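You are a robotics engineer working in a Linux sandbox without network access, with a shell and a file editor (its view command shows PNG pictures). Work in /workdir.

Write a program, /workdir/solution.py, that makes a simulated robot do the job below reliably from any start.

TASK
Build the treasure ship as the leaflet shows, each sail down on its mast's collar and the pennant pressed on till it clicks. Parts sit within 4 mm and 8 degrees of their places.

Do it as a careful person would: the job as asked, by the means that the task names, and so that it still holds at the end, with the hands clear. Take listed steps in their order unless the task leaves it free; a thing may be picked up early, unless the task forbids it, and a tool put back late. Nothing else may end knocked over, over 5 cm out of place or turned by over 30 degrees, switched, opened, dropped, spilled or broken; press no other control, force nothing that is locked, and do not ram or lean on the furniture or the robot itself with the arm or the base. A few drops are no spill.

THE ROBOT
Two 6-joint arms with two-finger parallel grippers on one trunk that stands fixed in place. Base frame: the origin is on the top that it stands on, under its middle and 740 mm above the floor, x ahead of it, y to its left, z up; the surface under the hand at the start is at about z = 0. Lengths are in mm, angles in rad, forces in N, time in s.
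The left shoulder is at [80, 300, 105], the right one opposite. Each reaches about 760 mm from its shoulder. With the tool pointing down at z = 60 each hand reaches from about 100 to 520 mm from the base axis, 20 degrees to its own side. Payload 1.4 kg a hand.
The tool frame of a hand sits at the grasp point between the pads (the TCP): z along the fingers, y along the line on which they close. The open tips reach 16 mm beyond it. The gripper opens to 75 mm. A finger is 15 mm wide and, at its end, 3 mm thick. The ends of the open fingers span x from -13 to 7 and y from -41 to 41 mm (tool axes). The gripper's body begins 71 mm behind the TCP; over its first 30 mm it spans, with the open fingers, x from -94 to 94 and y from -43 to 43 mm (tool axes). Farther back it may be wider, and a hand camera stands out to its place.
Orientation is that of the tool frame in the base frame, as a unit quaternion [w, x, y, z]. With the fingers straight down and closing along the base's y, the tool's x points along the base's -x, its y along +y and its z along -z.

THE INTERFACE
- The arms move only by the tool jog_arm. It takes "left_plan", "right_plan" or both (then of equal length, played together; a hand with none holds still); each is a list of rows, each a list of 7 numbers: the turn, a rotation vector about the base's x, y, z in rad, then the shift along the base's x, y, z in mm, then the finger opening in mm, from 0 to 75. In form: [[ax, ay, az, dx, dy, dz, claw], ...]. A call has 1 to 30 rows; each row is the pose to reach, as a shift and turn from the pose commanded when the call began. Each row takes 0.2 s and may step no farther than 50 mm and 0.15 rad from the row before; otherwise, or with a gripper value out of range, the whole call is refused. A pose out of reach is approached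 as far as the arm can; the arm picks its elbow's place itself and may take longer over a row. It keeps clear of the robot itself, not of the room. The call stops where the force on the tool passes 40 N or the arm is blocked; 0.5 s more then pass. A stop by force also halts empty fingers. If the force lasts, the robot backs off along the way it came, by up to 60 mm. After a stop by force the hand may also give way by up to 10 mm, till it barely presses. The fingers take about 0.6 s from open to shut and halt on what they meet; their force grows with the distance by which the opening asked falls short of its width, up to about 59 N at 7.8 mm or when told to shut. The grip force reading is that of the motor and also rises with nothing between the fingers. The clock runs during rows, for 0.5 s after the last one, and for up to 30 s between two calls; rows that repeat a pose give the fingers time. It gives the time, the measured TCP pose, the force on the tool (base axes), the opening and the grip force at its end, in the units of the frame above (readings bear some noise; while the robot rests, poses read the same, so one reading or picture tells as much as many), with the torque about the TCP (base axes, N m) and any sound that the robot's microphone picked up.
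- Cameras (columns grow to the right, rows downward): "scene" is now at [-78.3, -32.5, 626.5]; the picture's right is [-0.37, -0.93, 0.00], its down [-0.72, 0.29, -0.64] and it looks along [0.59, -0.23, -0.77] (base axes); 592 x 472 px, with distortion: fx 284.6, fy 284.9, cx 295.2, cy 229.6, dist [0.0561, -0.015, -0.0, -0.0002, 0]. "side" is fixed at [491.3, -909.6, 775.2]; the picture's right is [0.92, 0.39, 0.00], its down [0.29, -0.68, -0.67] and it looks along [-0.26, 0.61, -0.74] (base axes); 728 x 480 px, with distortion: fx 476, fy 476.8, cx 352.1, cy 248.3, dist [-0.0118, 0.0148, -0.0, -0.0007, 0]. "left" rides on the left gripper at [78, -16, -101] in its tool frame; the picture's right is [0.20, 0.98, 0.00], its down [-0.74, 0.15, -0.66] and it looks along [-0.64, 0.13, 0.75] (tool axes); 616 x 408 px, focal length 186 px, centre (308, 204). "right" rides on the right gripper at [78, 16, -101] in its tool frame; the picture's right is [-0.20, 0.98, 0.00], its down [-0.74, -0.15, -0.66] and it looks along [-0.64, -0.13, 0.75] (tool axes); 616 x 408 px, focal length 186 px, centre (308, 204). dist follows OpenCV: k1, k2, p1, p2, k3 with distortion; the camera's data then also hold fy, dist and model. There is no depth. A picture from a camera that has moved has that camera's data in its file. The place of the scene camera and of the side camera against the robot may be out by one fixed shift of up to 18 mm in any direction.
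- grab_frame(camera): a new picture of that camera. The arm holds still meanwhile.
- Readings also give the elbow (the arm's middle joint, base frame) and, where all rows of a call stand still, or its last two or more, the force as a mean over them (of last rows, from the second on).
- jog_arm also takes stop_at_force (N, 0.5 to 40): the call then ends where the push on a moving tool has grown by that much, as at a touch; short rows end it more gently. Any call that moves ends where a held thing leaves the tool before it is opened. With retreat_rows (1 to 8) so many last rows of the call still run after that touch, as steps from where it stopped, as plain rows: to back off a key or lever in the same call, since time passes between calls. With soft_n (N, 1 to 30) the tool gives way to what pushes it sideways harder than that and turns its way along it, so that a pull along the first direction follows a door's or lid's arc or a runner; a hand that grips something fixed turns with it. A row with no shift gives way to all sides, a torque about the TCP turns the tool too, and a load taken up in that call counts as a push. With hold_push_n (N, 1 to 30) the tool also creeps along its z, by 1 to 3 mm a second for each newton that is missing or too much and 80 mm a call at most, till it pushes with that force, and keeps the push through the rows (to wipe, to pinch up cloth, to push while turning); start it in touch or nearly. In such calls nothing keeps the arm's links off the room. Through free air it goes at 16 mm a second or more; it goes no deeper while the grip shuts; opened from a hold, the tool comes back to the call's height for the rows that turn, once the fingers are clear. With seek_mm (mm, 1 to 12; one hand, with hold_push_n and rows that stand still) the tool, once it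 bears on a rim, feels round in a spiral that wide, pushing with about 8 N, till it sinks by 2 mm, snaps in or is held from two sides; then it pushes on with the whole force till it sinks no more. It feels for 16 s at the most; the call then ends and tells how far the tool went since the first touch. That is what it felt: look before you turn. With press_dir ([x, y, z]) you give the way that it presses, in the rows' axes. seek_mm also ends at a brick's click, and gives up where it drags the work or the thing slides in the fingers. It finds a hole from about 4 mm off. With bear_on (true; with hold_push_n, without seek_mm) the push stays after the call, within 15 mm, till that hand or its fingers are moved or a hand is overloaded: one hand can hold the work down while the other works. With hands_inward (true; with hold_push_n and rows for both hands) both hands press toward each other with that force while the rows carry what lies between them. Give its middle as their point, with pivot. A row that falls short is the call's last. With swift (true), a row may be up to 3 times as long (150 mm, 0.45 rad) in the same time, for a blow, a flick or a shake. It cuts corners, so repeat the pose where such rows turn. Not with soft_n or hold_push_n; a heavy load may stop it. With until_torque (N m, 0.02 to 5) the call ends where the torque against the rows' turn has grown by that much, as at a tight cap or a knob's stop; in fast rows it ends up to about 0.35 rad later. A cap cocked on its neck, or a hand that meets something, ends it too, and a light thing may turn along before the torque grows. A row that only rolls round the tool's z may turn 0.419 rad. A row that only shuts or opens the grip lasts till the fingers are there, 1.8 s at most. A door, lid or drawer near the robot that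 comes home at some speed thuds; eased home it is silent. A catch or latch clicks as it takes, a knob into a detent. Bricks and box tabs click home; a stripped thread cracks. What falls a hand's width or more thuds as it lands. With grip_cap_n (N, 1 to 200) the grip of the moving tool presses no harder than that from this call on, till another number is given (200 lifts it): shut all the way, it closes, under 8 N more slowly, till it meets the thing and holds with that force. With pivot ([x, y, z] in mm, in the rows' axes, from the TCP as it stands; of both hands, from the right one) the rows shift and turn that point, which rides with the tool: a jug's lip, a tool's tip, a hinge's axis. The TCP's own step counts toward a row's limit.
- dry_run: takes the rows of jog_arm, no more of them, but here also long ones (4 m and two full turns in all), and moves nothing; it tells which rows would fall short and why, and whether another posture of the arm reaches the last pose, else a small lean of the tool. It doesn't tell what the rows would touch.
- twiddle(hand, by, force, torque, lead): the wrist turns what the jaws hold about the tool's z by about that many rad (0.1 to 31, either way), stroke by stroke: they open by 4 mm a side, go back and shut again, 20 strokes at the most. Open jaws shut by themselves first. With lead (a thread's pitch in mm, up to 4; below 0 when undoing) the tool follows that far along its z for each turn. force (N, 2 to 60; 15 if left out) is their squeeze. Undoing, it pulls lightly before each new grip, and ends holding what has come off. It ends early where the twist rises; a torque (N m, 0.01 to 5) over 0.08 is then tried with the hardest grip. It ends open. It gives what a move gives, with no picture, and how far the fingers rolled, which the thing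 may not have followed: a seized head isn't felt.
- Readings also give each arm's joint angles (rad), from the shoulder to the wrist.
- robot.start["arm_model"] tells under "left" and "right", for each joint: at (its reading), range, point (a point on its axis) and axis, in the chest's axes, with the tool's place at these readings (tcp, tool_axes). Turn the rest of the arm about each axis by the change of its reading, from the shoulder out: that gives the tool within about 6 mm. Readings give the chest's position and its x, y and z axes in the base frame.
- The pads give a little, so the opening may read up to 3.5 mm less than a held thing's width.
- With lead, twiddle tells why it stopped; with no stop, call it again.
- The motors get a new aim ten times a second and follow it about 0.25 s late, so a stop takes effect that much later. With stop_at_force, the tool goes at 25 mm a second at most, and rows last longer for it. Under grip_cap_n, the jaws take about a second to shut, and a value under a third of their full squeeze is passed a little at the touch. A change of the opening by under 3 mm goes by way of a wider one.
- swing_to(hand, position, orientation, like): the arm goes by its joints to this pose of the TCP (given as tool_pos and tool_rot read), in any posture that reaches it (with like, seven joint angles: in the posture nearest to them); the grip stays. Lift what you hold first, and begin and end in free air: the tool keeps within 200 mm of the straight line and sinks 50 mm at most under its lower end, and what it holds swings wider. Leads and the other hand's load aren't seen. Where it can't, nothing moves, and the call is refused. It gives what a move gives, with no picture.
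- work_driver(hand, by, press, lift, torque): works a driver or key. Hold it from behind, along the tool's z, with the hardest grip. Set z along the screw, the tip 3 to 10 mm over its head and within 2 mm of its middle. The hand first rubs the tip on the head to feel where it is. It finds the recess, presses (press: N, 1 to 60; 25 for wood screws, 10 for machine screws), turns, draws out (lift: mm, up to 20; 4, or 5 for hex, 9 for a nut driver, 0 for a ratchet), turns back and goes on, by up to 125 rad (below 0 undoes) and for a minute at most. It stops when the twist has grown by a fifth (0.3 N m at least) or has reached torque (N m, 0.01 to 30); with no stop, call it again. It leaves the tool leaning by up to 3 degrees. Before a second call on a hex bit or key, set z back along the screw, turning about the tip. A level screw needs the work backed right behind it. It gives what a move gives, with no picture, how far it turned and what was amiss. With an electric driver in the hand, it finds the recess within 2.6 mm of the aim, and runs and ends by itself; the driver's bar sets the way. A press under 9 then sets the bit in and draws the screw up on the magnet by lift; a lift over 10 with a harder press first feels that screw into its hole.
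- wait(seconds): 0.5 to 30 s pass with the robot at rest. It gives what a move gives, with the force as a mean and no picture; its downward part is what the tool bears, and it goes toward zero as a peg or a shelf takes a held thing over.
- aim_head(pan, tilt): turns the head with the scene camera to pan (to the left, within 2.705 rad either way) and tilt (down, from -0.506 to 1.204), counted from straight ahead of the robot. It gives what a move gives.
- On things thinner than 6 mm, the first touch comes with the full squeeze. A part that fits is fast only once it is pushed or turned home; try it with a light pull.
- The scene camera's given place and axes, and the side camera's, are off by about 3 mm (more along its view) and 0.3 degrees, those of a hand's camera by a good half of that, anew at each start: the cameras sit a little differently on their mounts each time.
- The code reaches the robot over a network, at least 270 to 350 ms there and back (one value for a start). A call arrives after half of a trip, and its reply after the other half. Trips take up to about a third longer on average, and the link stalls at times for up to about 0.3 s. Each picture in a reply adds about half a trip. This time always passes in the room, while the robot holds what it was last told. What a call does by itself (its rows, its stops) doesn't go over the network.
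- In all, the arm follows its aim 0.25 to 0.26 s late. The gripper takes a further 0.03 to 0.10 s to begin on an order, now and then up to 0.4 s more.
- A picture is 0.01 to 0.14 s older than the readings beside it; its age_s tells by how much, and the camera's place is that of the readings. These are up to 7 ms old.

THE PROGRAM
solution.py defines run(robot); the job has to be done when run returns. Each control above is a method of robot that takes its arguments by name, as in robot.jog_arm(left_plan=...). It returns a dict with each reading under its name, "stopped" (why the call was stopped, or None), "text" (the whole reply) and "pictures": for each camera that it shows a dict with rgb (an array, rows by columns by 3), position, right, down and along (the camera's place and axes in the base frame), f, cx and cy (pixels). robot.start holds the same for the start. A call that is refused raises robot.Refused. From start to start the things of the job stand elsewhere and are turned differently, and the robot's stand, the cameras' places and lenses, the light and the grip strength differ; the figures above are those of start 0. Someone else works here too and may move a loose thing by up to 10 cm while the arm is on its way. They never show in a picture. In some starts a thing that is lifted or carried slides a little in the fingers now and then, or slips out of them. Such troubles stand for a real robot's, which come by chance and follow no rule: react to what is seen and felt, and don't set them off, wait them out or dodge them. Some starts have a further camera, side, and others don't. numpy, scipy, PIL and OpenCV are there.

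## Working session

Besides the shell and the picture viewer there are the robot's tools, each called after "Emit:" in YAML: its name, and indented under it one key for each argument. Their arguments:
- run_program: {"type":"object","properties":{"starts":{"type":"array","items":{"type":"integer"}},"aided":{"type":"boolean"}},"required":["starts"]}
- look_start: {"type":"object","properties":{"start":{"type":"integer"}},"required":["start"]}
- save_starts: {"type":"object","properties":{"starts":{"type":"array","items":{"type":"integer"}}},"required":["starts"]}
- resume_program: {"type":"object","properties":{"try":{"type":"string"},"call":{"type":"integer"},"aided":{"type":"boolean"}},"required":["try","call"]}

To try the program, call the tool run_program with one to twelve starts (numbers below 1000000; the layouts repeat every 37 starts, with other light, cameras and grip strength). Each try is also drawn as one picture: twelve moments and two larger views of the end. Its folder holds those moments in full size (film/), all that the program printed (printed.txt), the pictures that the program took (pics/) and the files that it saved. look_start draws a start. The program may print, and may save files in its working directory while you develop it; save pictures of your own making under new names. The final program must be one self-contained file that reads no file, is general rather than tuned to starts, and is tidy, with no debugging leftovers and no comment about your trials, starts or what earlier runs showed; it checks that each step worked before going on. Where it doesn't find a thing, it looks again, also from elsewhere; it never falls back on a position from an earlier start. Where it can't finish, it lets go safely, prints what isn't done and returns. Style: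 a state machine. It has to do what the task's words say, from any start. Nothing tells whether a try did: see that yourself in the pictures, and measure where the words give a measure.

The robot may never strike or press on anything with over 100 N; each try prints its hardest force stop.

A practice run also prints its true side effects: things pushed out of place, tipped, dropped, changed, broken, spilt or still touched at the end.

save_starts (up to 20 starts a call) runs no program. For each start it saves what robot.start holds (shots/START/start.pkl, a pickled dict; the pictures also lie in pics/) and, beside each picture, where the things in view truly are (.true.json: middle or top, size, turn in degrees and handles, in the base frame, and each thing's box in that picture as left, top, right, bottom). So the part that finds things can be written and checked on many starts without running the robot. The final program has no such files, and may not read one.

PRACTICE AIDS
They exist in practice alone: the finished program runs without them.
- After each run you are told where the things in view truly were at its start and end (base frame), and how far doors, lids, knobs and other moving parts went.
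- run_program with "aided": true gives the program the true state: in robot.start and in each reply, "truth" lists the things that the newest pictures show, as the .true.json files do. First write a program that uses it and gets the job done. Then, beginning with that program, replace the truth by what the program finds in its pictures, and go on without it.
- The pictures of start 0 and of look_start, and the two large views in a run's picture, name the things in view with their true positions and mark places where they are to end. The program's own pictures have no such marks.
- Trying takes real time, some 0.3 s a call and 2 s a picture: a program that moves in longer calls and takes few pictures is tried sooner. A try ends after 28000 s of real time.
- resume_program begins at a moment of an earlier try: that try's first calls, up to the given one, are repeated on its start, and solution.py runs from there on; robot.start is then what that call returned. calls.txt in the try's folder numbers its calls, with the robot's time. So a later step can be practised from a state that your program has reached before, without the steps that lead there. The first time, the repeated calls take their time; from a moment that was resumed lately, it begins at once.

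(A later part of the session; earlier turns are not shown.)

```bash
cd /workdir; cat src/45_parts.py src/50_sight.py
```

```text
# --------------------------------------------------------------------------
# The kit. A part's frame lies under the axis along which it goes in, x toward the bow.
# --------------------------------------------------------------------------

DECK, TRAY_FLOOR = 40.0, 8.0
SLOT_X, MIZZEN_X, CABIN_X, CHEST_X, MAIN_X, BARREL_X, FORE_X = -127.85, -105.8, -68.75, -13.8, 20.25, 54.25, 94.25
Pinch = namedtuple("Pinch", "point axis width cost")


class Kind:
    """A sort of thing: its shape, in how many turns about z it looks alike, where it can be pinched,
    and where it is pushed to swing it round a mast."""

    ROUND = 24

    def __init__(self, name, shape, folds=1, pinches=(), vane=None):
        self.name, self.shape, self.folds, self.pinches, self.vane = name, shape, folds, pinches, vane
        self.symmetries = turn(2, np.arange(folds) * 2 * math.pi / folds)
        cells = np.unique(np.round(np.vstack([shape.corners, shape.skin]) / 14), axis=0, return_index=True)[1]
        self.balls = np.insert(np.vstack([shape.corners, shape.skin])[cells], 3, 6.0, axis=1)

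    def rests(self):
        """The poses in which it can lie on the floor at the origin, the upright one first."""
        bodies = [ConvexHull(solid.rings.reshape(-1, 3)) for solid in self.shape.solids]
        centre = np.average([body.points.mean(0) for body in bodies], axis=0, weights=[body.volume for body in bodies])
        planes = ConvexHull(self.shape.corners - centre).equations
        downs = [-Z]
        for *down, offset in planes:
            beside = (planes[:, :3] @ down < 0.9999) & (planes[:, :3] @ down > 0)
            slant = np.sqrt(1 - (planes[beside, :3] @ down) ** 2)
            footing = ((planes[beside, :3] @ down * offset - planes[beside, 3]) / slant).min(initial=9)
            if footing > 0.5 and ((self.symmetries[:, :3, :3] @ down) @ np.transpose(downs)).max() < 0.93:
                downs.append(np.array(down))
        poses = [turn(1, math.acos(-np.clip(d[2], -1, 1))) @ turn(2, -math.atan2(d[1], d[0] + 1e-9)) for d in downs]
        return [shift(*-apply(pose, self.shape.middle)[:2], -apply(pose, self.shape.corners)[:, 2].min()) @ pose for pose in poses]


def hull_kind():
    half = [(-140.4, 26.9), (-105.2, 37.6), (-45.4, 42.6), (44, 41.5), (94.2, 30.4), (129.3, 15.7)]
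    outline = np.array([(x, -y) for x, y in half] + half[::-1])
    body = stack([(outline * (0.88, 0.8), 0), (outline, 15.3), (outline, 29.3), (outline, DECK)], ["any", "brown", "red", "deck"], 1.0)
    bow = stack([([(110.5, -22.8), (128.6, -17.2), (128.6, 17.2), (110.5, 22.8)], DECK), (rectangle(7.9, 27.8, 137.2), 58.2)], "red")
    pins = [prism(circle(5.9, CABIN_X, y, 12), DECK, DECK + 7.4, "wood", 0.6) for y in (-14, 14)]
    holes = [rectangle(12, 7.7, SLOT_X), circle(9.7, MIZZEN_X), rectangle(30, 42.1, CHEST_X), circle(11.5, MAIN_X),
             circle(22.4, BARREL_X, 20), circle(22.4, BARREL_X, -20), circle(9.7, FORE_X)]
    return Kind("hull", Shape([body, bow] + pins, [loop(level(hole, DECK), Z, DARK_INSIDE, "deck") for hole in holes], 2.0))


def barrel_kind():
    rim = circle(19.8)
    hoops = [loop(level(rim, z), level(unit(rim), 0), DARK_LINE, "wood") for z in (5.6, 11.6, 17.6, 23.6)]
    return Kind("barrel", Shape([prism(rim, 0, 29.5, "wood", 1.5)], hoops), Kind.ROUND,
                [Pinch((0, 0, 22), Y, 20, 0), Pinch((0, 0, 16), Y, 20, 0)])


def chest_kind():
    arc = [(13.9, 19.4), (12.1, 23.6), (7, 27)]
    lid = plate(arc + [(0, 28.2)] + [(-x, z) for x, z in arc[::-1]], -20, 20, "yellow", 0.8)
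    return Kind("chest", Shape([prism(rectangle(27.8, 39.9), 0, 19.4, "brown", 0.3), lid]), 2,
                [Pinch((0, 0, 19), Y, 40, 0), Pinch((0, 0, 16), X, 28, 1.5), Pinch((0, 0, 10), X, 28, 0)]
                + [Pinch((0, y, 13), X, 28, 1.5) for y in (-10, 10)])


def cabin_kind():
    marks = [loop(level(rectangle(27.2, 37), 26.5), Z, BORDER, "white")]
    for quarter in range(4):
        wall, (half, places) = turn(2, quarter * math.pi / 2), ((26.1, (-9, 9)), (21, (-13, 0, 13)))[quarter % 2]
        marks += [loop(apply(wall, upright(rectangle(8.8, 7.9, x, 13.8), -half)), apply(wall, -Y), DARK_INSIDE, "white") for x in places]
    return Kind("cabin", Shape([prism(rectangle(42, 52.2), 0, 26.5, "white", 0.35)], marks), 2,
                [Pinch((0, 0, 16), X, 42, 0), Pinch((0, 0, 16), Y, 52, 0.2)])


def roof_kind():
    eave = rectangle(47.9, 55.9)
    solids = [prism(rectangle(25, 35), 0, 7.7, "green", 0.8), stack([(eave, 7.7), (eave, 13.7), (rectangle(3, 28.3), 26)], "green", 0.7)]
    return Kind("roof", Shape(solids), 2, [Pinch((0, 0, 11), X, 48, 0), Pinch((0, 0, 11), Y, 56, 0.3)])


def rudder_kind():
    pieces = [rectangle(30.7, 21.7, -7.35, 44.75), rectangle(9.4, 17.7, 0, 25.05),
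              [(-35, 0), (-15.2, 0), (-15.2, 38.2), (-22.7, 38.2), (-35, 28.3)]]
    pinches = [Pinch((x, 0, z), Y, 6, cost) for x, z, cost in ((-6, 46, 0), (-16, 46, 0.3), (1, 49, 0.4), (-26, 24, 1), (-25, 9, 1))]
    return Kind("rudder", Shape([plate(piece, -3, 3, "blue", 0.85) for piece in pieces]), 1,
                pinches + [Pinch((-7.35, 0, 47), X, 30.7, 1), Pinch((-25.1, 0, 8), X, 19.8, 2)])


def mast_kind(name, diameter, collar, length):
    shaft, tip = circle(diameter - 0.2), circle(diameter - 3.3)
    solids = [stack([(tip, 0), (shaft, 3.5), (shaft, length - 3.8), (tip, length - 0.3)], "wood", 0.3),
              prism(circle(diameter + 6.5), collar - 4, collar - 0.1, "dark", 0.6)]
    heights = [collar - 25] + list(np.linspace(collar + 20, length - 8, 4))
    return Kind(name, Shape(solids), Kind.ROUND, [Pinch((0, 0, z), Y, diameter, abs(z - collar - 20) / 60) for z in heights])


def sail_kind(name, paint, mast, fore, aft, height):
    outline = np.array([(fore / aft, 0), (fore / aft, 0.8), (-0.45, 1), (-0.85, 0.8), (-1, 0.42), (-0.94, 0)]) * (aft, height)
    ring, back, upper = mast + 8, mast / 2 + 6.45, 0.62 * height
    solids, marks = [plate(outline, back - 2.85, back, paint, 0.4)], []
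    for z in (0, upper):
        solids.append(prism(circle(ring), z, z + 9.8, "wood", 0.3))
        marks.append(loop(level(circle(mast + 0.7), z + 9.8), Z, BORDER, "any"))
    for i, (length, rise) in enumerate(((0.91, 0.055), (0.94, 0.117), (0.91, 0.187), (0.84, 0.264), (0.63, 0.349))):
        seam = np.array([(0, 0), (-length * (fore + aft), length * rise * height)]) + (fore - 1, (0.131 + 0.137 * i) * height)
        marks += [Mark(upright(seam, back - 2.85), -Y, DARK_LINE, paint), Mark(upright(seam, back), Y, DARK_LINE, paint)]
    pinches = [Pinch((-u * aft, back - 1.45, v * height), Y, 3, 0) for u, v in ((0.5, 0.82), (0.72, 0.68), (0.78, 0.42), (0.5, 0.55))]
    pinches += [Pinch((0, (back - ring / 2) / 2, upper + 5), Y, back + ring / 2, 0.5), Pinch((0, 0, upper + 5), X, ring, 2.5)]
    if fore + aft < WIDE_OPEN - 10:
        pinches.append(Pinch(((fore - aft) / 2, back - 1.45, 0.42 * height), X, fore + aft, 4))
    return Kind(name, Shape(solids, marks), 1, pinches, np.array([-0.68 * aft, back - 1.45, 0.68 * height]))


def pennant_kind():
    cap = stack([(circle(15.9), 0), (circle(15.9), 21.9), (circle(10), 26.1)], "yellow", 0.55)
    flag = plate([(-7, 9.2), (-7, 23.8), (-34, 17.1)], -1, 1, "yellow")
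    pinches = [Pinch((0, 0, 15), turn(2, a * DEG)[:3, 1], 16, abs(a) / 90) for a in range(-45, 46, 15)]
    pinches += [Pinch((0, 0, 4), X, 16, 2), Pinch((-13, 0, 17), X, 42, 4)]
    return Kind("pennant", Shape([cap, flag], pitch=1.0), 1, pinches, np.array([-23.0, 0, 17]))


def tray_kind(name, fittings):
    rims = [prism(rectangle(250, 5, 0, y), 0, 13.6, "deck") for y in (-127.5, 127.5)]
    rims += [prism(rectangle(5, 259.8, x), 0.1, 13.5, "deck") for x in (-122.4, 122.4)]
    fittings = [prism(outline, TRAY_FLOOR, top, "wood", 0.5) for outline, top in fittings]
    return Kind(name, Shape([prism(rectangle(249, 259), 0.5, TRAY_FLOOR, "felt")] + rims + fittings, pitch=3.0), 1 if fittings else 4)


def leaflet_kind():
    board = stack([(rectangle(421, 4, 0, -95), 6), (rectangle(421, 4, 0, 54), 265)], "white")
    return Kind("leaflet", Shape([board], pitch=5.0))


@functools.lru_cache(maxsize=None)
def gripper_shape(opening):
    """The gripper as its camera sees it; only the outlines of the fingers count as edges."""
    solids = [prism(rectangle(106, 110, -42), -90, -48, "any"), prism(rectangle(66, 66, -44), -200, -90, "any")]
    for sign in (1, -1):
        rings = [(np.array([(x, inner), (FINGER_EDGE, inner), (FINGER_EDGE, outer), (x, outer)]) * (1, sign) + (0, sign * opening / 2), z)
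                 for z, x, inner, outer in FINGER]
        solids += [stack(rings[:2], "any"), stack(rings[1:], "any")]
    shape = Shape(solids, pitch=2.5)
    shape.lengths *= (shape.points[:, 2] > -38) & ((np.abs(shape.directions[:, 2]) > 0.1) | (shape.points[:, 2] > 14))
    shape.kinds[:] = OUTLINE
    return shape


HULL, BARREL, CHEST, CABIN, ROOF = hull_kind(), barrel_kind(), chest_kind(), cabin_kind(), roof_kind()
RUDDER, PENNANT, LEAFLET = rudder_kind(), pennant_kind(), leaflet_kind()
SHORT_MAST, TALL_MAST = mast_kind("short mast", 8, 66, 146), mast_kind("tall mast", 10, 84, 200)
SMALL_SAIL = sail_kind("small sail", "canvas", 8, 12.9, 45.8, 74)
LARGE_SAIL = sail_kind("large sail", "red", 10, 17.9, 72.1, 100)
RIGGING_TRAY = tray_kind("rigging tray", [(rectangle(180, 30, 0, 85), 25.8)]
                         + [(circle(7, x, y, 10), 23) for x, y in ((-10, 5), (-40, -75), (75, -75))])
CARGO_TRAY = tray_kind("cargo tray", [(rectangle(50, 22, -65, 70), 23.5)])
BARE_TRAY = tray_kind("tray", [])
MASTS, SAILS = (SHORT_MAST, TALL_MAST), (SMALL_SAIL, LARGE_SAIL)

# A step of the leaflet: the part, the step whose part bears it (None: the hull), its seat on that, the height
# over the seat from which it goes straight down, and the heights at which it enters a hole or goes over a mast.
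Step = namedtuple("Step", "name kind bearer seat clear entries")
STEPS = (Step("port barrel", BARREL, None, (BARREL_X, 20, DECK - 10), 10, (10,)),
         Step("starboard barrel", BARREL, None, (BARREL_X, -20, DECK - 10), 10, (10,)),
         Step("chest", CHEST, None, (CHEST_X, 0, DECK - 10), 10, (10,)),
         Step("cabin", CABIN, None, (CABIN_X, 0, DECK), 8, (7.5,)),
         Step("roof", ROOF, "cabin", (0, 0, 20.5), 8, (7,)),
         Step("rudder", RUDDER, None, (SLOT_X, 0, DECK - 34), 34, (18,)),
         Step("aft mast", SHORT_MAST, None, (MIZZEN_X, 0, DECK - 24), 24, (24,)),
         Step("tall mast", TALL_MAST, None, (MAIN_X, 0, DECK - 24), 24, (24,)),
         Step("fore mast", SHORT_MAST, None, (FORE_X, 0, DECK - 24), 24, (24,)),
         Step("aft sail", SMALL_SAIL, "aft mast", (0, 0, 66), 80, (80, 34)),
         Step("fore sail", SMALL_SAIL, "fore mast", (0, 0, 66), 80, (80, 34)),
         Step("large sail", LARGE_SAIL, "tall mast", (0, 0, 84), 116, (116, 54)),
         Step("pennant", PENNANT, "tall mast", (0, 0, 189.5), 10.5, (10.5,)))
# --------------------------------------------------------------------------
# Sight: fitting the edges of shapes to pictures.
# --------------------------------------------------------------------------

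EDGE_WEIGHTS = np.array([1.0, 0.3, 0.8, 1.2, 0.6])
SWELL = 0.35
Sighting = namedtuple("Sighting", "pose covariance quality count")


def spread(across, up, tilt, spin):
    """The covariance of a pose from its deviations in mm and degrees."""
    return np.diag(np.array([across, across, up, tilt * DEG, tilt * DEG, spin * DEG]) ** 2)


def hue_of(rgb):
    """Two log ratios of the colour channels, which shading leaves alone."""
    logs = np.log(np.asarray(rgb, np.float32) + 8)
    return np.stack([logs[..., 0] - logs[..., 1], logs[..., 1] - logs[..., 2]], -1)


PAINT_HUES = hue_of(list(PAINTS.values()))


def likeness(rgb, paints):
    """How well colours agree with paints, from 0 to 1."""
    seen, pure = hue_of(rgb), PAINT_HUES[paints]
    faded = pure * np.clip((seen * pure).sum(-1) / ((pure * pure).sum(-1) + 1e-6), 0.6, 1.2)[..., None]
    off = (seen - faded) / ((0.11, 0.15) + 0.12 * norm(pure)[..., None])
    return np.where(paints == PAINT["any"], 1.0, np.exp(-0.5 * (off ** 2).sum(-1)))


class View:
    """A picture without distortion, and the pose of the camera that took it."""

    def __init__(self, picture):
        self.pose = make_pose(picture["position"], np.transpose([picture[axis] for axis in ("right", "down", "along")]))
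        self.focal, self.centre = picture["f"], np.array([picture["cx"], picture["cy"]]) - 0.5
        rgb = np.asarray(picture["rgb"], np.float32)
        self.size = np.array(rgb.shape[1::-1])
        self.clear = np.ones(rgb.shape[:2], np.float32)
        if "dist" in picture:
            ideal = np.array([[self.focal, 0, self.centre[0]], [0, self.focal, self.centre[1]], [0, 0, 1]])
            lens = ideal.copy()
            lens[1, 1] = picture["fy"]
            maps = cv2.initUndistortRectifyMap(lens, np.array(picture["dist"], float), None, ideal, tuple(self.size), cv2.CV_32F)
            rgb = cv2.remap(rgb, *maps, cv2.INTER_CUBIC, borderMode=cv2.BORDER_REPLICATE).clip(0, 255)
            self.clear = cv2.remap(self.clear, *maps, cv2.INTER_NEAREST)
        self.rgb = cv2.GaussianBlur(rgb, (0, 0), 0.55)

    def halved(self):
        small = copy.copy(self)
        small.rgb, small.clear = cv2.pyrDown(self.rgb), self.clear[::2, ::2].copy()
        small.focal, small.centre, small.size = self.focal / 2, self.centre / 2, (self.size + 1) // 2
        return small

    def project(self, points):
        """Pixels and depths of points in the base frame."""
        local = (points - self.pose[:3, 3]) @ self.pose[:3, :3]
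        return local[..., :2] / np.maximum(local[..., 2:], 1.0) * self.focal + self.centre, local[..., 2]

    def blot(self, image, solids, pose):
        """Clear the pixels of an image that solids cover."""
        for solid in solids:
            pixels, depth = self.project(apply(pose, solid.rings.reshape(-1, 3)))
            if (depth > 1).any():
                cv2.fillConvexPoly(image, cv2.convexHull(np.round(pixels).astype(np.int32)), 0)

    def blot_balls(self, balls):
        """Take what these balls cover as hidden."""
        columns, rows = np.meshgrid(np.arange(0, self.size[0], 4), np.arange(0, self.size[1], 4))
        rays = unit(np.insert((np.stack([columns, rows], -1) - self.centre) / self.focal, 2, 1.0, axis=-1))
        centres = apply(inverse(self.pose), balls[:, :3])
        free = (rays @ centres.T < np.sqrt(np.maximum(norm(centres) ** 2 - balls[:, 3] ** 2, 0))).all(-1)
        self.clear = self.clear * cv2.resize(free.astype(np.float32), tuple(self.size))

    def sample(self, pixels, image=None):
        flat = pixels.reshape(len(pixels), -1, 2).astype(np.float32)
        image = self.rgb if image is None else image
        found = cv2.remap(image, flat, None, cv2.INTER_LINEAR, borderMode=cv2.BORDER_REPLICATE)
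        return found.reshape(pixels.shape[:-1] + image.shape[2:])

    def shows(self, points, screens=()):
        """Which points lie in the picture and behind none of the screens, each a shape and its pose."""
        pixels, depth = self.project(points)
        shown = (depth > 25) & (pixels > 3).all(1) & (pixels < self.size - 4).all(1)
        if shown.any():
            shown &= self.sample(pixels, self.clear) > 0.99
            shown[shown] = unscreened(points[shown], self.pose[:3, 3], screens)
        return shown


def unscreened(points, eye, screens):
    free = np.ones(len(points), bool)
    for shape, pose in screens:
        close = free & (norm(np.cross(unit(points - eye), apply(pose, shape.middle) - eye)) < shape.radius + 2)
        if close.any():
            back = inverse(pose)
            lifted = points[close] + 3 * unit(eye - points[close])
            free[close] = ~shape.hides(apply(back, lifted), apply(back, eye), 0.8)
    return free


class Edges:
    """The edges of a shape at one pose in one view, and the picture's edges that lie near them."""

    STEP, PEAKS, FEWEST = 0.5, 7, 8

    def __init__(self, view, shape, pose, screens):
        self.view = view
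        index, points, kinds, paints, inward = shape.edges_seen_from(apply(inverse(pose), view.pose[:3, 3]))
        points = apply(pose, points)
        pixels, depth = view.project(points)
        tangents = (view.project(points + 0.01 * shape.directions[index] @ pose[:3, :3].T)[0] - pixels) * 100
        covered = np.cumsum(norm(tangents) * shape.lengths[index] * view.shows(points, screens))
        keep = np.flatnonzero(np.diff(covered // max(1.7, covered.max(initial=0) / 420), prepend=0))
        self.count, self.index, self.kinds, self.paints = len(keep), index[keep], kinds[keep], paints[keep]
        self.points, self.pixels, self.tangents = points[keep], pixels[keep], unit(tangents[keep])
        normals = self.tangents[:, ::-1] * (1, -1)
        paint_side = view.project(self.points + 0.1 * inward[keep] @ pose[:3, :3].T)[0] - self.pixels
        self.normals = normals * np.where((normals * paint_side).sum(1) < 0, -1, 1)[:, None]
        slope = np.c_[self.normals * view.focal, -(self.normals * (self.pixels - view.centre)).sum(1)]
        slope = slope / depth[keep, None] @ view.pose[:3, :3].T
        self.jacobian = np.c_[slope, np.cross(self.points - pose[:3, 3], slope), self.kinds == OUTLINE]
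        self.weights = EDGE_WEIGHTS[self.kinds]
        self.worth = 1 / (1 + self.weights.sum() / 45)
        self.leeway = max(0.8, 0.6 * view.focal / max(60, depth.mean()))

    def search(self, reach):
        """Find the strongest edges of the picture within so many pixels across each edge point."""
        steps = np.arange(-reach - 2, reach + 2.01, self.STEP)
        line = self.pixels[:, None] + steps[:, None] * self.normals[:, None]
        profile = sum(self.view.sample(line + k * self.tangents[:, None]) for k in (-1.0, 0.0, 1.0)) / 3
        grey = profile.mean(-1)
        change = profile[:, 5:-3] - profile[:, 3:-5]
        rise = change.mean(-1)
        response = np.sqrt(rise ** 2 + 2.5 * change.var(-1))
        response = np.where((self.kinds == DARK_INSIDE)[:, None], rise, response)
        valley = (grey[:, 1:-7] + grey[:, 7:-1]) / 2 - grey[:, 4:-4] - 0.3 * np.abs(grey[:, 1:-7] - grey[:, 7:-1])
        response = np.where((self.kinds == DARK_LINE)[:, None], valley, response)
        before, peak, after = response[:, :-2], response[:, 1:-1], response[:, 2:]
        contrast = np.maximum(peak, 0) / (1.6 + 0.035 * grey[:, 5:-5])
        colour = likeness(profile[:, 8:-2], self.paints[:, None])
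        strength = contrast ** 2 / (1 + contrast ** 2) * (0.25 + 0.75 * np.sqrt(colour)) * ((peak > before) & (peak >= after))
        offsets = steps[5:-5] + self.STEP * np.clip((after - before) / np.maximum(4 * peak - 2 * before - 2 * after, 1e-6), -1, 1)
        best = np.argsort(-strength, axis=1)[:, :self.PEAKS]
        self.strengths, self.offsets = np.take_along_axis(strength, best, 1), np.take_along_axis(offsets, best, 1)

    def match(self, moved, blur):
        """For edges moved by so many pixels: their support, where they are drawn to, and how firmly."""
        pull = self.strengths * np.exp(-0.5 * ((self.offsets - moved[..., None]) / blur) ** 2)
        total = pull.sum(-1) + 1e-9
        return pull.max(-1), (pull * self.offsets).sum(-1) / total, self.weights * total / (total + 0.25)

    def equations(self, step, blur):
        """The normal equations at each of several steps of the pose."""
        _, aim, firmness = self.match(step @ self.jacobian.T, blur)
        weighted = self.jacobian.T * (firmness * self.worth / (0.45 * blur) ** 2)[..., None, :]
        return weighted @ self.jacobian, (weighted @ aim[..., None])[..., 0]

    def support(self, step, blur):
        return self.match(step @ self.jacobian.T, blur)[0] @ self.weights / self.weights.sum()

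    def rough_support(self, steps, blur):
        """The support of many steps, read from a table."""
        table = self.match(np.arange(-24, 25)[:, None] * 0.5 * blur, blur)[0]
        rows = np.clip(steps @ self.jacobian.T / (0.5 * blur) + 24.5, 0, 48).astype(int)
        return table[rows, np.arange(self.count)] @ self.weights


def fit_shape(view, shape, pose, covariance, screens=()):
    """Move a shape within its doubt till its edges agree with the picture.

    A seventh unknown is the share of a pixel by which blur swells or shrinks the outline.
    """
    doubt = np.pad(covariance, (0, 1)) + np.diag([0] * 6 + [SWELL ** 2])
    prior, taken = np.linalg.inv(doubt), np.zeros(7)
    for widest in (30.0, 1.2, 0.5):
        edges = Edges(view, shape, nudged(pose, taken[:6]), screens)
        if edges.count < Edges.FEWEST:
            return Sighting(pose, covariance, 0.0, 0)
        pixels = float(np.clip(np.sqrt(((edges.jacobian @ doubt) * edges.jacobian).sum(1).mean()), 0.5, widest))
        if pixels > 9 and edges.count > 150:
            taken[:6] = difference(fit_shape(view.halved(), shape, pose, covariance, screens).pose, pose)
            continue
        edges.search(math.ceil(2.8 * min(pixels, 12) + 1.5))
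        steps, blur = np.zeros((1, 7)), float(np.clip(0.3 * pixels, 1.0, 3.5))
        if widest > 2:
            draws = np.random.default_rng(0).normal(size=(int(60 + 30 * min(pixels, 9) ** 2), 7)) @ np.linalg.cholesky(doubt).T
            steps = np.vstack([steps, draws[np.argsort(-edges.rough_support(draws, blur))[:14]]])
        for blur in np.geomspace(1.3 * blur, 0.7, 9 if widest > 2 else 5):
            matrix, vector = edges.equations(steps, blur)
            steps = np.linalg.solve(matrix + prior, (vector - prior @ taken)[..., None])[..., 0]
        support = edges.support(steps, edges.leeway)
        best = np.argmax(support - 0.004 * (((steps + taken) @ prior) * (steps + taken)).sum(1))
        taken[:6] = difference(nudged(nudged(pose, taken[:6]), steps[best, :6]), pose)
    return Sighting(nudged(pose, taken[:6]), np.linalg.inv(matrix[best] + prior)[:6, :6], support[best], edges.count)


def paint_agreement(view, shape, pose, screens):
    """How well the picture's colours agree with those of a shape's faces."""
    points = apply(pose, shape.skin)
    facing = (shape.skin_normals @ pose[:3, :3].T * unit(view.pose[:3, 3] - points)).sum(1)
    weights = np.maximum(facing, 0) * view.shows(points, screens)
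    return likeness(view.sample(view.project(points)[0]), shape.skin_paints) @ weights / (weights.sum() + 1e-6)
```

```bash
cd /workdir; cat src/52_spotting.py src/55_belief.py src/60_grasps.py
```

```text
# --------------------------------------------------------------------------
# Spotting: where in a picture a thing of some kind may be.
# --------------------------------------------------------------------------


def table_bounds(view):
    """The corners of the table's top: as far as the colour before the robot goes on."""
    places = np.moveaxis(np.mgrid[100:1000:8, -1100:1100:8, :1][..., 0], 0, -1).astype(float)
    shown = view.shows(places.reshape(-1, 3)).reshape(places.shape[:2])
    rgb = view.sample(view.project(places)[0])
    near, inner = places[:, 0, 0] < 600, np.abs(places[0, :, 1]) < 300
    usual = np.median(rgb[shown & inner & (places[..., 0] < 200)], 0)
    alike = (norm(hue_of(rgb) - hue_of(usual)) < 0.13) & (np.abs(np.log((rgb.sum(-1) + 1) / usual.sum())) < 0.6) & shown
    wide = places[0, alike[near].sum(0) > 0.3 * shown[near].sum(0) + 2, 1]
    across = (places[0, :, 1] > wide.min(initial=-400)) & (places[0, :, 1] < wide.max(initial=400))
    deep = places[alike[:, across].sum(1) > 0.3 * shown[:, across].sum(1) + 2, 0, 0]
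    return np.array([(-20, wide.min(initial=-400)), (deep.max(initial=600), wide.max(initial=400))])


def table_places(bounds, pitch):
    """A grid over the part of the table that the arms reach."""
    (near, right), (far, left) = bounds
    places = np.mgrid[near:far - 25:pitch, right + 25:left - 25:pitch, :1].reshape(3, -1).T.astype(float)
    return places[np.min([norm(places - arm_base(side)) for side in SIDES], 0) < 680]


class EdgeMaps:
    """A view's edge strength in several directions. What known things cover counts as undecided."""

    DIRECTIONS, UNDECIDED, POINTS, TILE = 8, 0.25, 40, 70.0

    def __init__(self, view, screens):
        self.view, self.open = view, view.clear.copy()
        for shape, pose in screens:
            view.blot(self.open, [solid for solid in shape.solids if solid.paints[0] != "felt"], pose)
        self.open[[0, -1]] = self.open[:, [0, -1]] = 0
        self.open = cv2.erode(self.open, np.ones((3, 3))) > 0.99
        slopes = [cv2.Sobel(view.rgb, cv2.CV_32F, *order, scale=1 / 8) for order in ((1, 0), (0, 1))]
        angles = np.arange(self.DIRECTIONS) * math.pi / self.DIRECTIONS
        change = np.array([slopes[0] * math.sin(angle) - slopes[1] * math.cos(angle) for angle in angles])
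        power = (change.mean(-1) ** 2 + 2.5 * change.var(-1)) / (1.6 + 0.035 * view.rgb.mean(-1)) ** 2
        strength = power / (1 + power) * (power / (power.max(0) + 1e-6)) ** 2
        self.maps = np.where(self.open, [cv2.dilate(layer, np.ones((3, 3))) for layer in strength], np.float32(self.UNDECIDED))
        self.paints = np.array([np.where(self.open, likeness(view.rgb, np.array(paint)), self.UNDECIDED) for paint in PAINT.values()], np.float32)

    def read(self, maps, layers, places, points):
        """The mean over points, each in its layer of the maps, when they are shifted to each of the places."""
        view = self.view
        local = (apply(inverse(view.pose), places).T.astype(np.float32)[:, :, None]
                 + (points @ view.pose[:3, :3]).T.astype(np.float32)[:, None])
        scale = view.focal / np.maximum(local[2], 1)
        column, row = (np.clip(local[i] * scale + float(view.centre[i] + 0.5), 0, view.size[i] - 1).astype(int) for i in (0, 1))
        return maps.ravel()[(layers * view.size[1] + row) * view.size[0] + column].mean(1)

    def scores(self, shape, pose, places):
        """How well a shape, posed so at the origin, fits at each of some places that lie close together."""
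        middle = places.mean(0)
        eye = apply(inverse(pose), self.view.pose[:3, 3] - middle)
        index, points, kinds = shape.edges_seen_from(eye)[:3]
        points, directions = apply(pose, points), shape.directions[index] @ pose[:3, :3].T
        tangents = self.view.project(points + middle + directions)[0] - self.view.project(points + middle)[0]
        layers = np.round(np.arctan2(tangents[:, 1], tangents[:, 0]) / math.pi * self.DIRECTIONS).astype(int) % self.DIRECTIONS
        edge = evenly(norm(tangents) * shape.lengths[index] * EDGE_WEIGHTS[kinds] ** 2, self.POINTS)
        skin = evenly(np.maximum((shape.skin_normals * unit(eye - shape.skin)).sum(1), 0), self.POINTS // 2)
        return (self.read(self.maps, layers[edge], places, points[edge])
                * (0.3 + 0.7 * self.read(self.paints, shape.skin_paints[skin], places, apply(pose, shape.skin[skin]))))

    def spot(self, kind, rests, places, count, alike):
        """The likeliest poses of a kind that rests on one of the places; at most so many alike in place."""
        shape, found = kind.shape, []
        main_paint = self.paints[np.bincount(shape.skin_paints[shape.skin_normals[:, 2] > -0.5]).argmax()]
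        painted = cv2.dilate(cv2.blur(main_paint, (3, 3)), np.ones((11, 11)))[None]
        painted[:, [0, -1]] = painted[:, :, [0, -1]] = 0
        turns = math.ceil(np.clip(shape.radius / 2.2, 18, 60) / kind.folds) if kind.folds < Kind.ROUND else 1
        for rest in rests:
            likely = places[self.read(painted, 0, places, apply(rest, shape.middle)[None]) > 0.35]
            tiles = np.unique(np.round(likely[:, :2] / max(self.TILE, shape.radius)) @ (1, 1000), return_inverse=True)[1]
            yaws = np.arange(turns) / turns / kind.folds if lean(rest) < 0.1 else np.arange(0, 1, min(1 / 20, 1.2 / shape.radius))
            for tile, pose in itertools.product(range(tiles.max(initial=-1) + 1), turn(2, 2 * math.pi * yaws) @ rest):
                near = likely[tiles == tile]
                scores = self.scores(shape, pose, near)
                found.append((scores.max(), shift(near[scores.argmax()]) @ pose))
        chosen = []
        for score, pose in sorted(found, key=lambda item: -item[0])[:200]:
            rivals = sum(norm(apply(pose, shape.middle) - apply(other, shape.middle)) < 0.7 * shape.radius for other in chosen)
            if score > 0.2 and rivals < alike and len(chosen) < count:
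                chosen.append(pose)
        return chosen


def evenly(weights, count):
    """So many indices, spread in proportion to the weights."""
    return np.searchsorted(np.cumsum(weights), (np.arange(count) + 0.5) / count * weights.sum())
# --------------------------------------------------------------------------
# Belief: one Kalman filter over the things' poses and the robot's own errors.
# --------------------------------------------------------------------------


def carry_step(lever):
    """What a step of a pose does at the end of a lever fixed to it."""
    return np.block([[np.eye(3), -cross_matrix(lever)], [np.zeros((3, 3)), np.eye(3)]])


def in_base_axes(pose):
    return np.kron(np.eye(2), pose[:3, :3])


def about(pivot, pose, covariance):
    """The covariance of a pose whose doubt is given about a pivot."""
    lever = carry_step(pose[:3, 3] - pivot)
    return lever @ covariance @ lever.T


class World:
    pose = np.eye(4)

    @staticmethod
    def effects(point):
        return []


class Node:
    """A pose that is known only so well, in the base frame or riding on another node."""

    def __init__(self, local, parent=World):
        self.local, self.parent = local, parent

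    @property
    def pose(self):
        return self.parent.pose @ self.local

    def move(self, step):
        self.local = nudged(self.local, step)

    def own_effect(self):
        return np.eye(6)

    def effects(self, point):
        """For this node and those that bear it, how their unknowns move a pose at this point."""
        effect = carry_step(point - self.pose[:3, 3]) @ in_base_axes(self.parent.pose) @ self.own_effect()
        return [(self, effect)] + self.parent.effects(point)


class Linkage(Node):
    """The tool on the arm's foot. Each joint is off its reading by a constant and by its share of the load."""

    DOUBT = np.diag(np.array([1.0, 0.8, 0.8, 2.0, 2.0, 2.5, 0.1, 0.5, 0.6, 1.5, 1.5, 1.5]) * DEG) ** 2

    def __init__(self, side, foot):
        super().__init__(np.eye(4), foot)
        self.side, self.errors, self.joints = side, np.zeros(12), np.zeros(6)

    def shares(self, joints):
        return np.hstack([np.eye(6), np.diag(jacobian(self.side, joints)[2] / 300 + (0, 1, 1, 0, 0, 0))])

    def read(self, joints):
        self.joints = joints
        self.local = shift(-arm_base(self.side)) @ forward(self.side, joints + self.shares(joints) @ self.errors)

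    def reading_for(self, pose):
        """The joint readings at which the tool truly has this pose."""
        joints = solve_joints(self.side, shift(arm_base(self.side)) @ inverse(self.parent.pose) @ pose)[0]
        return joints - self.shares(joints) @ self.errors

    def move(self, step):
        self.errors = self.errors + step
        self.read(self.joints)

    def own_effect(self):
        return jacobian(self.side, self.joints) @ self.shares(self.joints)


class Belief:
    def __init__(self):
        self.slots, self.covariance = {}, np.zeros((0, 0))

    def reset(self, node, covariance):
        """Take a node in, or forget what was learnt about it."""
        if node not in self.slots:
            self.slots[node] = slice(len(self.covariance), len(self.covariance) + len(covariance))
            self.covariance = np.pad(self.covariance, (0, len(covariance)))
        self.covariance[self.slots[node]] = self.covariance[:, self.slots[node]] = 0
        self.loosen(node, covariance)
        return node

    def loosen(self, node, covariance):
        self.covariance[self.slots[node], self.slots[node]] += covariance

    def fade(self, node, kept, covariance):
        """Keep only a share of what was learnt about a small error."""
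        slot = self.slots[node]
        node.local = nudged(np.eye(4), kept * difference(node.local, np.eye(4)))
        self.covariance[slot] *= kept
        self.covariance[:, slot] *= kept
        self.loosen(node, (1 - kept ** 2) * covariance)

    def attach(self, node, parent):
        """Let a node ride on another from now on."""
        slot, matrix = self.slots[node], in_base_axes(parent.pose).T @ self.sensitivity(node, parent, node.pose[:3, 3])
        self.covariance[slot] = matrix @ self.covariance
        self.covariance[:, slot] = self.covariance @ matrix.T
        node.local, node.parent = inverse(parent.pose) @ node.pose, parent

    def sensitivity(self, node, other, point):
        matrix = np.zeros((6, len(self.covariance)))
        for sign, chain in ((1, node), (-1, other)):
            for link, effect in chain.effects(point):
                matrix[:, self.slots[link]] += sign * effect
        return matrix

    def doubt(self, node, other, point=None):
        """The covariance of one node's pose against another's."""
        matrix = self.sensitivity(node, other, node.pose[:3, 3] if point is None else point)
        return matrix @ self.covariance @ matrix.T

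    def learn(self, node, other, doubt, pose, covariance):
        """Take in that a node, sought with some doubt against another, was found at a pose."""
        matrix = self.sensitivity(node, other, node.pose[:3, 3])
        gain = self.covariance @ matrix.T @ np.linalg.inv(doubt)
        step = difference(pose, node.pose)
        wanted = inverse(other.pose) @ nudged(node.pose, matrix @ gain @ step)
        for _ in range(2):
            for link, slot in self.slots.items():
                link.move(gain[slot] @ step)
            step = difference(other.pose @ wanted, node.pose)
        self.covariance -= gain @ (doubt - covariance) @ gain.T
        self.covariance = (self.covariance + self.covariance.T) / 2


def sighting_slack(eye, pose, shape, in_hand):
    """How far one fit may be off, mostly along the line of sight. Of a thing in the hand, every picture errs alike."""
    middle = apply(pose, shape.middle)
    slack = spread(0.12, 0.12, 0.15 + 12 / shape.radius, 0.1 + 12 / shape.radius)
    slack[:3, :3] += np.outer(middle - eye, middle - eye) * (0.02 if in_hand else 0.002 + 0.2 / np.median(shape.high - shape.low)) ** 2
    return about(middle, pose, slack)
# --------------------------------------------------------------------------
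# Grasps, and what it costs to use them at a pose.
# --------------------------------------------------------------------------

STAND_OFF, LIFT, HOVER = 50.0, 35.0, 16.0
PLAY_TO_TAKE, PLAY_TO_LEAVE = 9.0, 5.0
PAD_SPOTS = ((-3.2, 3, 0.2), (-1.5, 10, 0.6), (3.8, 13.2, 3), (-5, 13.2, 3))  # x and z on the pad, and the cost of holding there
Grasps = namedtuple("Grasps", "poses widths costs")


@functools.lru_cache(maxsize=None)
def grasps_of(kind):
    """Tool poses in the part's frame: from all round each pinch, wherever the fingers meet nothing else of it."""
    found = []
    points = np.vstack([kind.shape.points, kind.shape.skin])
    for pinch, sign, (pad_x, pad_z, cost) in itertools.product(kind.pinches, (1, -1), PAD_SPOTS):
        closing = sign * np.asarray(pinch.axis)
        from_above = make_pose(pinch.point, np.transpose([np.cross(closing, -Z), closing, -Z]))
        poses = from_above @ turn(1, np.arange(24) * 15 * DEG) @ shift(-pad_x, 0, -pad_z)
        x, y, z = np.moveaxis(apply(inverse(poses), points), -1, 0)
        in_finger = (np.abs(y) > pinch.width / 2 + 0.5) & (z < 17) & (x < FINGER_EDGE + 2) & (x > finger_section(z)[0] - 2)
        too_deep = (z < -44) | ((z < 24 - STAND_OFF) & (np.abs(x) < 14))
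        found += [(pose, pinch.width, pinch.cost + cost) for pose in poses[~(in_finger | too_deep).any(1)]]
    return Grasps(*(np.array(column) for column in zip(*found)))


def opening_for(width, play):
    return min(WIDE_OPEN, width + 2 * play)


def clearance_costs(space, joints):
    """The cost of passing through stages of joint angles, one column to a candidate, so near to things."""
    costs = np.full(joints.shape[1], np.inf)
    slim = np.flatnonzero(space.hand[:, 3] < 5)
    for first in range(0, len(costs), 150):
        batch = first + np.flatnonzero(space.gap(joints[0, first:first + 150]) > -0.5)
        if len(batch):
            gaps = space.gaps(joints[:, batch]).min(0)
            tips, body = gaps[:, slim].min(1), np.delete(gaps, slim, axis=1).min(1)
            costs[batch] = np.where((tips > -0.5) & (body > 2.5), 4 / np.maximum(tips + 1, 0.5) + 16 / np.maximum(body, 1), np.inf)
    return costs


def grasp_costs(side, grasps, poses, obstacles, rise, play, watched, surcharge=0.0):
    """For each grasp of a part that may have any of some poses: its least cost, and the index of that pose.

    The hand has to get there along its fingers and to rise from there; the camera should see the watched point.
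    """
    tools = poses @ grasps.poses[:, None]
    joints, room = solve_joints(side, tools)
    lowest = (tools[..., 2, :3] @ hand_balls(side, 20)[-21:, :3].T).min(-1) + tools[..., 2, 3]
    costs = 0.25 / np.maximum(room, 0.1) + 1.5 * (1 + tools[..., 2, 2]) + 0.4 * joints[..., 4] ** 2 + grasps.costs[:, None] + surcharge
    costs[(room < 0.1) | (tools[..., 2, 2] > 0.3) | (lowest < 15)] = np.inf
    for width in np.unique(grasps.widths):
        tried = np.isfinite(costs) & (grasps.widths == width)[:, None]
        if not tried.any():
            continue
        at = tools[tried]
        stages = np.array([at, at @ shift(0, 0, -STAND_OFF / 2), at @ shift(0, 0, -STAND_OFF)]
                          + [shift(0, 0, height) @ at for height in np.linspace(0, rise, int(rise / 36) + 2)[1:]])
        joints, room = solve_joints(side, stages)
        smooth = (room.min(0) > 0.1) & (np.abs(joints - joints[0]).max((0, 2)) < 0.9)
        extra = np.full(len(at), np.inf)
        extra[smooth] = clearance_costs(Space(side, hand_balls(side, opening_for(width, play)), obstacles), joints[:, smooth])
        cameras = stages[-1] @ camera_mount(side)
        local = apply(inverse(cameras), watched)
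        sight_lines = np.insert(np.linspace(cameras[:, :3, 3], watched, 9)[1:-1], 3, 0, axis=-1)
        extra += np.clip(6 * (np.abs(local[:, 1]) / np.maximum(local[:, 2], 1) - 0.9), 0, 3)
        costs[tried] += extra + 1.5 * (shape_gaps(sight_lines, obstacles).min(0) < 2)
    return costs.min(1), costs.argmin(1)
```

```bash
cd /workdir; cat src/70_rig.py
```

```text
# --------------------------------------------------------------------------
# The robot at work: moving its arms and looking at things that it knows.
# --------------------------------------------------------------------------

# Friction holds each joint anywhere within this band about its command; a fading shake frees it.
FRICTION_BAND = np.array([6, 13, -14, 10, 6, 7]) * 1e-3
SETTLE, SETTLE_GENTLY = np.linspace(2.8, 0.7, 8), np.linspace(2.0, 0.8, 6)
STIFFNESS = np.array([80, 80, 80, 10, 10, 10]) * 1e3  # N mm / rad
TOOL_JITTER = spread(1.4, 1.4, 0.4, 0.4)
RAISED = np.array([0, -0.25, 1.5, 1.3, 0, 0])
SEEN = 0.45


class Setback(Exception):
    """A step didn't work."""


class Blocked(Setback):
    """An arm met something that wasn't foreseen."""


class Thing(Node):
    """A part or a fixture. Its play is how far a knock or a slip may move it between two looks."""

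    def __init__(self, kind):
        super().__init__(np.eye(4))
        self.kind, self.shape, self.play = kind, kind.shape, np.zeros((6, 6))

    @property
    def middle(self):
        return apply(self.pose, self.shape.middle)


def resting_doubt(kind, pose, up, tilt):
    """The doubt of a thing that may slide and turn where it rests; only parts may also rise and lean."""
    spin = 0.01 if kind.folds == Kind.ROUND and lean(pose) < 0.3 else 250 / kind.shape.radius
    rock = 1.0 if kind.pinches else 0.01
    foot = np.r_[apply(pose, kind.shape.middle)[:2], apply(pose, kind.shape.corners)[:, 2].min()]
    return about(foot, pose, spread(4, up * rock, tilt * rock, spin))


class Arm:
    def __init__(self, side, belief, reply):
        self.side, self.belief, self.held = side, belief, None
        foot = belief.reset(Node(shift(arm_base(side))), spread(4, 3, 0.9, 0.1))
        self.linkage = belief.reset(Linkage(side, foot), Linkage.DOUBT)
        self.tool = belief.reset(Node(np.eye(4), self.linkage), TOOL_JITTER)
        axes = in_base_axes(camera_mount(side))
        self.camera = belief.reset(Node(camera_mount(side), self.tool), axes @ spread(1.5, 3.5, 0.2, 0.2) @ axes.T)
        self.read(reply)
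        self.aim, self.sag = self.linkage.joints, np.zeros(6)
        self.command, self.opening = forward(side, self.aim), min(self.width, WIDE_OPEN)

    def read(self, reply):
        w, x, y, z = reply[self.side + "_tool_rot"]
        self.read_pose(make_pose(reply[self.side + "_tool_pos"], Rotation.from_quat([x, y, z, w]).as_matrix()))
        self.width = reply[self.side + "_grip_width"]

    def read_pose(self, pose):
        joints = solve_joints(self.side, pose)[0]
        self.belief.fade(self.tool, math.exp(-norm((joints - self.linkage.joints) * JOINT_WEIGHTS) / 300), TOOL_JITTER)
        self.linkage.read(joints)

    @property
    def joints(self):
        """The joint angles of a faultless arm with the tool where it truly is."""
        return solve_joints(self.side, self.tool.pose)[0]

    def aim_for(self, pose):
        return self.linkage.reading_for(pose @ inverse(self.tool.local)) - self.sag

    def hand(self):
        load = carried(self.held.local, self.held.kind.balls) if self.held else NO_BALLS
        return np.vstack([hand_balls(self.side, max(self.opening, self.width)), load])

    def balls(self):
        frames = link_frames(self.side, self.joints)
        return np.vstack([link_balls(frames), carried(frames[-1], self.hand())])


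def eased(start, end, count):
    """So many points from start to end, closer together at both."""
    pace = np.minimum(np.minimum(np.arange(1, count + 1), np.arange(count, 0, -1)), 3)
    return start + np.outer(np.cumsum(pace) / pace.sum(), end - start)


class Rig:
    def __init__(self, robot):
        self.robot, self.belief, self.heard = robot, Belief(), ""
        self.things, self.unexplored, self.table = [], [], None
        self.barriers = [block(72, 200, 16, shift(arm_base(side))) for side in SIDES]
        self.arms = {side: Arm(side, self.belief, robot.start) for side in SIDES}

    def other(self, arm):
        return next(other for other in self.arms.values() if other is not arm)

    def obstacles(self, *ignored):
        return self.bodies(*ignored) + self.barriers

    def bodies(self, *ignored):
        return [(thing.shape, thing.pose) for thing in self.things if thing not in ignored]

    def space(self, arm):
        return Space(arm.side, arm.hand(), self.obstacles(arm.held) + self.unexplored, self.other(arm).balls() + (0, 0, 0, 15))

    def note_resting(self, thing, pose):
        """Take a thing as resting at about this pose."""
        thing.local, thing.parent, thing.play = pose, World, resting_doubt(thing.kind, pose, 1.0, 3.5)
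        self.belief.reset(thing, resting_doubt(thing.kind, pose, 0.25, 0.8))
        if thing not in self.things:
            self.things.append(thing)

    def note_held(self, thing, arm):
        """Take a thing as held; it may slide along the pads and turn between them."""
        self.belief.attach(thing, arm.tool)
        arm.held, thing.play = thing, about(np.zeros(3), thing.local, np.diag([3.5, 0.7, 3.5, 2 * DEG, 6 * DEG, 2 * DEG]) ** 2)
        self.belief.loosen(thing, about(np.zeros(3), thing.local, np.diag([0.5, 1, 0.5, DEG, DEG, DEG]) ** 2))

    def note_seated(self, thing, bearer, seat):
        """Take a thing as sitting in its seat, where a mast may lean and what sits on a mast may swing."""
        thing.local, thing.parent = seat, bearer
        if thing.kind in MASTS:
            thing.play = about(apply(seat, 12 * Z), seat, spread(0.3, 0.1, 1.5, 0.01))
        else:
            thing.play = spread(0.5, 0.5, 1.2, 7 if thing.kind.vane is not None else 0.01 if thing.kind is BARREL else 1.5)
        self.belief.reset(thing, thing.play)

    def play(self, arm, aims, shakes=(), **options):
        """Go through joint aims, one to a row, the last of them shaken by so many friction bands."""
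        joints = np.array(aims)
        joints[len(joints) - len(shakes):] += np.outer(np.multiply(shakes, (-1) ** np.arange(len(shakes))), FRICTION_BAND)
        poses = [arm.command]
        for pose in forward(arm.side, np.vstack([joints, aims[-1]]).clip(JOINT_LOW, JOINT_HIGH)):
            step = difference(pose, poses[-1])
            count = int(max(norm(step[:3]) / 49, norm(step[3:]) / 0.145)) + 1
            poses += [nudged(poses[-1], step * (i + 1) / count) for i in range(count)]
        for first in range(1, len(poses), 30):
            chunk = poses[first:first + 30]
            rows = [np.r_[np.roll(difference(pose, arm.command), 3), arm.opening].tolist() for pose in chunk]
            reply = self.robot.jog_arm(**{arm.side + "_plan": rows}, **options)
            self.heard += reply["text"]
            self.belief.fade(arm.tool, 0.98, TOOL_JITTER)
            arm.read(reply)
            arm.command, arm.aim = chunk[-1], aims[-1]
            if reply["stopped"] or "out of reach" in reply["text"]:
                arm.aim = arm.linkage.joints
                arm.command = forward(arm.side, arm.aim)
                if arm.held and arm.width < 1:
                    raise Setback(f"the {arm.held.kind.name} slipped out")
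                raise Blocked(f"the {arm.side} arm stopped: {reply['stopped'] or 'out of reach'}")

    def glide(self, arm, pose, pace=12.0, shakes=(), **options):
        """Move the tool in a straight line, by so many mm a row, then shake it to rest."""
        start, aim = forward(arm.side, arm.aim), arm.aim_for(pose)
        step = difference(forward(arm.side, aim), start)
        count = int(max(norm(step[:3]), 150 * norm(step[3:])) / pace) + 1
        aims = [solve_joints(arm.side, nudged(start, step * i / count))[0] for i in range(1, count)]
        self.play(arm, aims + [aim] * max(1, len(shakes)), shakes, **options)

    def settle(self, arm, pose, pace=12.0, shakes=SETTLE_GENTLY):
        """Glide to a pose in free air and note how far the arm sags there."""
        self.glide(arm, pose, pace, shakes)
        arm.sag += 0.6 * (np.clip(arm.linkage.joints - arm.aim, -0.015, 0.015) - arm.sag)

    def press(self, arm, newtons):
        """Press what an arm holds straight down from where it is; with no force, ease off."""
        joints = arm.linkage.joints
        wrench = -newtons * np.r_[Z, np.cross(arm.held.pose[:3, 3] - arm.tool.pose[:3, 3], Z)]
        aim = joints - arm.sag + wrench @ jacobian(arm.side, joints) / STIFFNESS
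        self.play(arm, [*np.linspace(arm.aim, aim, 4)[1:]] + [aim] * 5, SETTLE_GENTLY)

    def travel(self, arm, joints):
        """Go round all that stands in the way."""
        space = self.space(arm)
        route = space.path(arm.joints, joints) or space.path(arm.joints, joints, 14.0)
        if route is None:
            raise Setback(f"no free way for the {arm.side} arm")
        self.follow(arm, route)

    def follow(self, arm, route):
        aims = []
        for start, end in zip(route, route[1:]):
            poses = forward(arm.side, np.linspace(start, end, 9))
            steps = np.array([difference(b, a) for a, b in zip(poses, poses[1:])])
            count = int(8 * max(norm(steps[:, :3]).max() / 40, norm(steps[:, 3:]).max() / 0.135)) + 3
            aims += [arm.aim_for(pose) for pose in forward(arm.side, eased(start, end, count))]
        try:
            self.play(arm, aims)
        except Blocked:
            reached = norm((aims - arm.aim) * JOINT_WEIGHTS).argmin()
            ahead = forward(arm.side, aims[min(reached + 2, len(aims) - 1)])
            self.play(arm, aims[reached::-1])
            self.unexplored.append(block(20, 20, 20, ahead))
            raise

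    def reach(self, arm, pose):
        joints, room = solve_joints(arm.side, pose)
        if room < 0.02 or self.space(arm).gap(joints) < -4:
            raise Setback(f"the {arm.side} hand can't get there")
        self.travel(arm, joints)

    def park(self, arm):
        """Raise an arm and swing it as far aside as the table goes."""
        postures = RAISED + np.outer(np.linspace(1.3, 0.1, 9), np.eye(6)[0] * SIDES[arm.side])
        gaps = Space(arm.side, hand_balls(arm.side, WIDE_OPEN), self.barriers).gap(postures)
        parked = postures[np.minimum(gaps, 28).argmax()]
        if np.abs(arm.joints - parked).max() > 0.2:
            self.travel(arm, parked)

    def set_fingers(self, arm, opening, **options):
        arm.opening = opening
        self.play(arm, [arm.aim], **options)

    def hand_view(self, arm):
        view = View(self.robot.grab_frame(camera=arm.side)["pictures"][arm.side])
        arm.read_pose(view.pose @ inverse(camera_mount(arm.side)))
        view.pose = arm.camera.pose
        return view

    def screens(self, *ignored):
        """All that may hide something from a camera."""
        return self.bodies(*ignored) + [(gripper_shape(round(arm.width / 2) * 2), arm.tool.pose) for arm in self.arms.values()]

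    def look(self, arm, *things, view=None):
        """Measure the landmarks near a hand's camera, then these things; gives how well each of them was seen."""
        view = view or self.hand_view(arm)
        near = [thing for thing in self.things if thing.kind in (HULL, RIGGING_TRAY, CARGO_TRAY)
                and norm((thing.middle - view.pose[:3, 3])[:2]) < 150 + view.pose[2, 3]]
        found = {thing: self.measure(view, arm.camera, thing) for thing in dict.fromkeys(near + list(things))}
        dev_look(self, arm, view, found)  # dev
        return [found[thing] for thing in things]

    def measure(self, view, camera, thing):
        """Fit a thing to a view and learn from it. Gives the quality of the fit, or nan where too little shows."""
        view.pose, screens = camera.pose, self.screens(thing)
        doubt = self.belief.doubt(thing, camera) + sighting_slack(view.pose[:3, 3], thing.pose, thing.shape, thing.parent is camera.parent)
        axes, chosen = in_base_axes(thing.parent.pose), None
        for share in (0.003, 1.0, 6.0):
            wider = doubt + share * axes @ thing.play @ axes.T
            sighting = fit_shape(view, thing.shape, thing.pose, wider, screens)
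            if chosen is None or sighting.quality > chosen[0].quality + 0.07:
                chosen = sighting, share, wider
            if sighting.count == 0 or sighting.quality > (0.8 if share < 1 and thing.kind.pinches else 0.62):
                break
        sighting, share, wider = chosen
        if sighting.count < (20 if thing.kind.pinches else 90):
            return math.nan
        if sighting.quality >= SEEN + 0.015 * share:
            self.belief.loosen(thing, share * thing.play)
            self.belief.learn(thing, camera, wider, sighting.pose, sighting.covariance)
        DEV['share'][thing] = share  # dev
        return sighting.quality - 0.015 * share

    def calibrate_camera(self, arm):
        """Find out from the fingers in its picture how a hand's camera sits on its mount."""
        view = self.hand_view(arm)
        doubt = self.belief.doubt(arm.tool, arm.camera) + spread(0.2, 0.2, 0.2, 0.2)
        sighting = fit_shape(view, gripper_shape(round(arm.width)), arm.tool.pose, doubt)
        if sighting.quality >= SEEN:
            self.belief.learn(arm.tool, arm.camera, doubt, sighting.pose, sighting.covariance)
        note("fingers", arm.side, sighting.quality, difference(arm.camera.local, camera_mount(arm.side))[:3])  # dev
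        return sighting.quality >= SEEN
```

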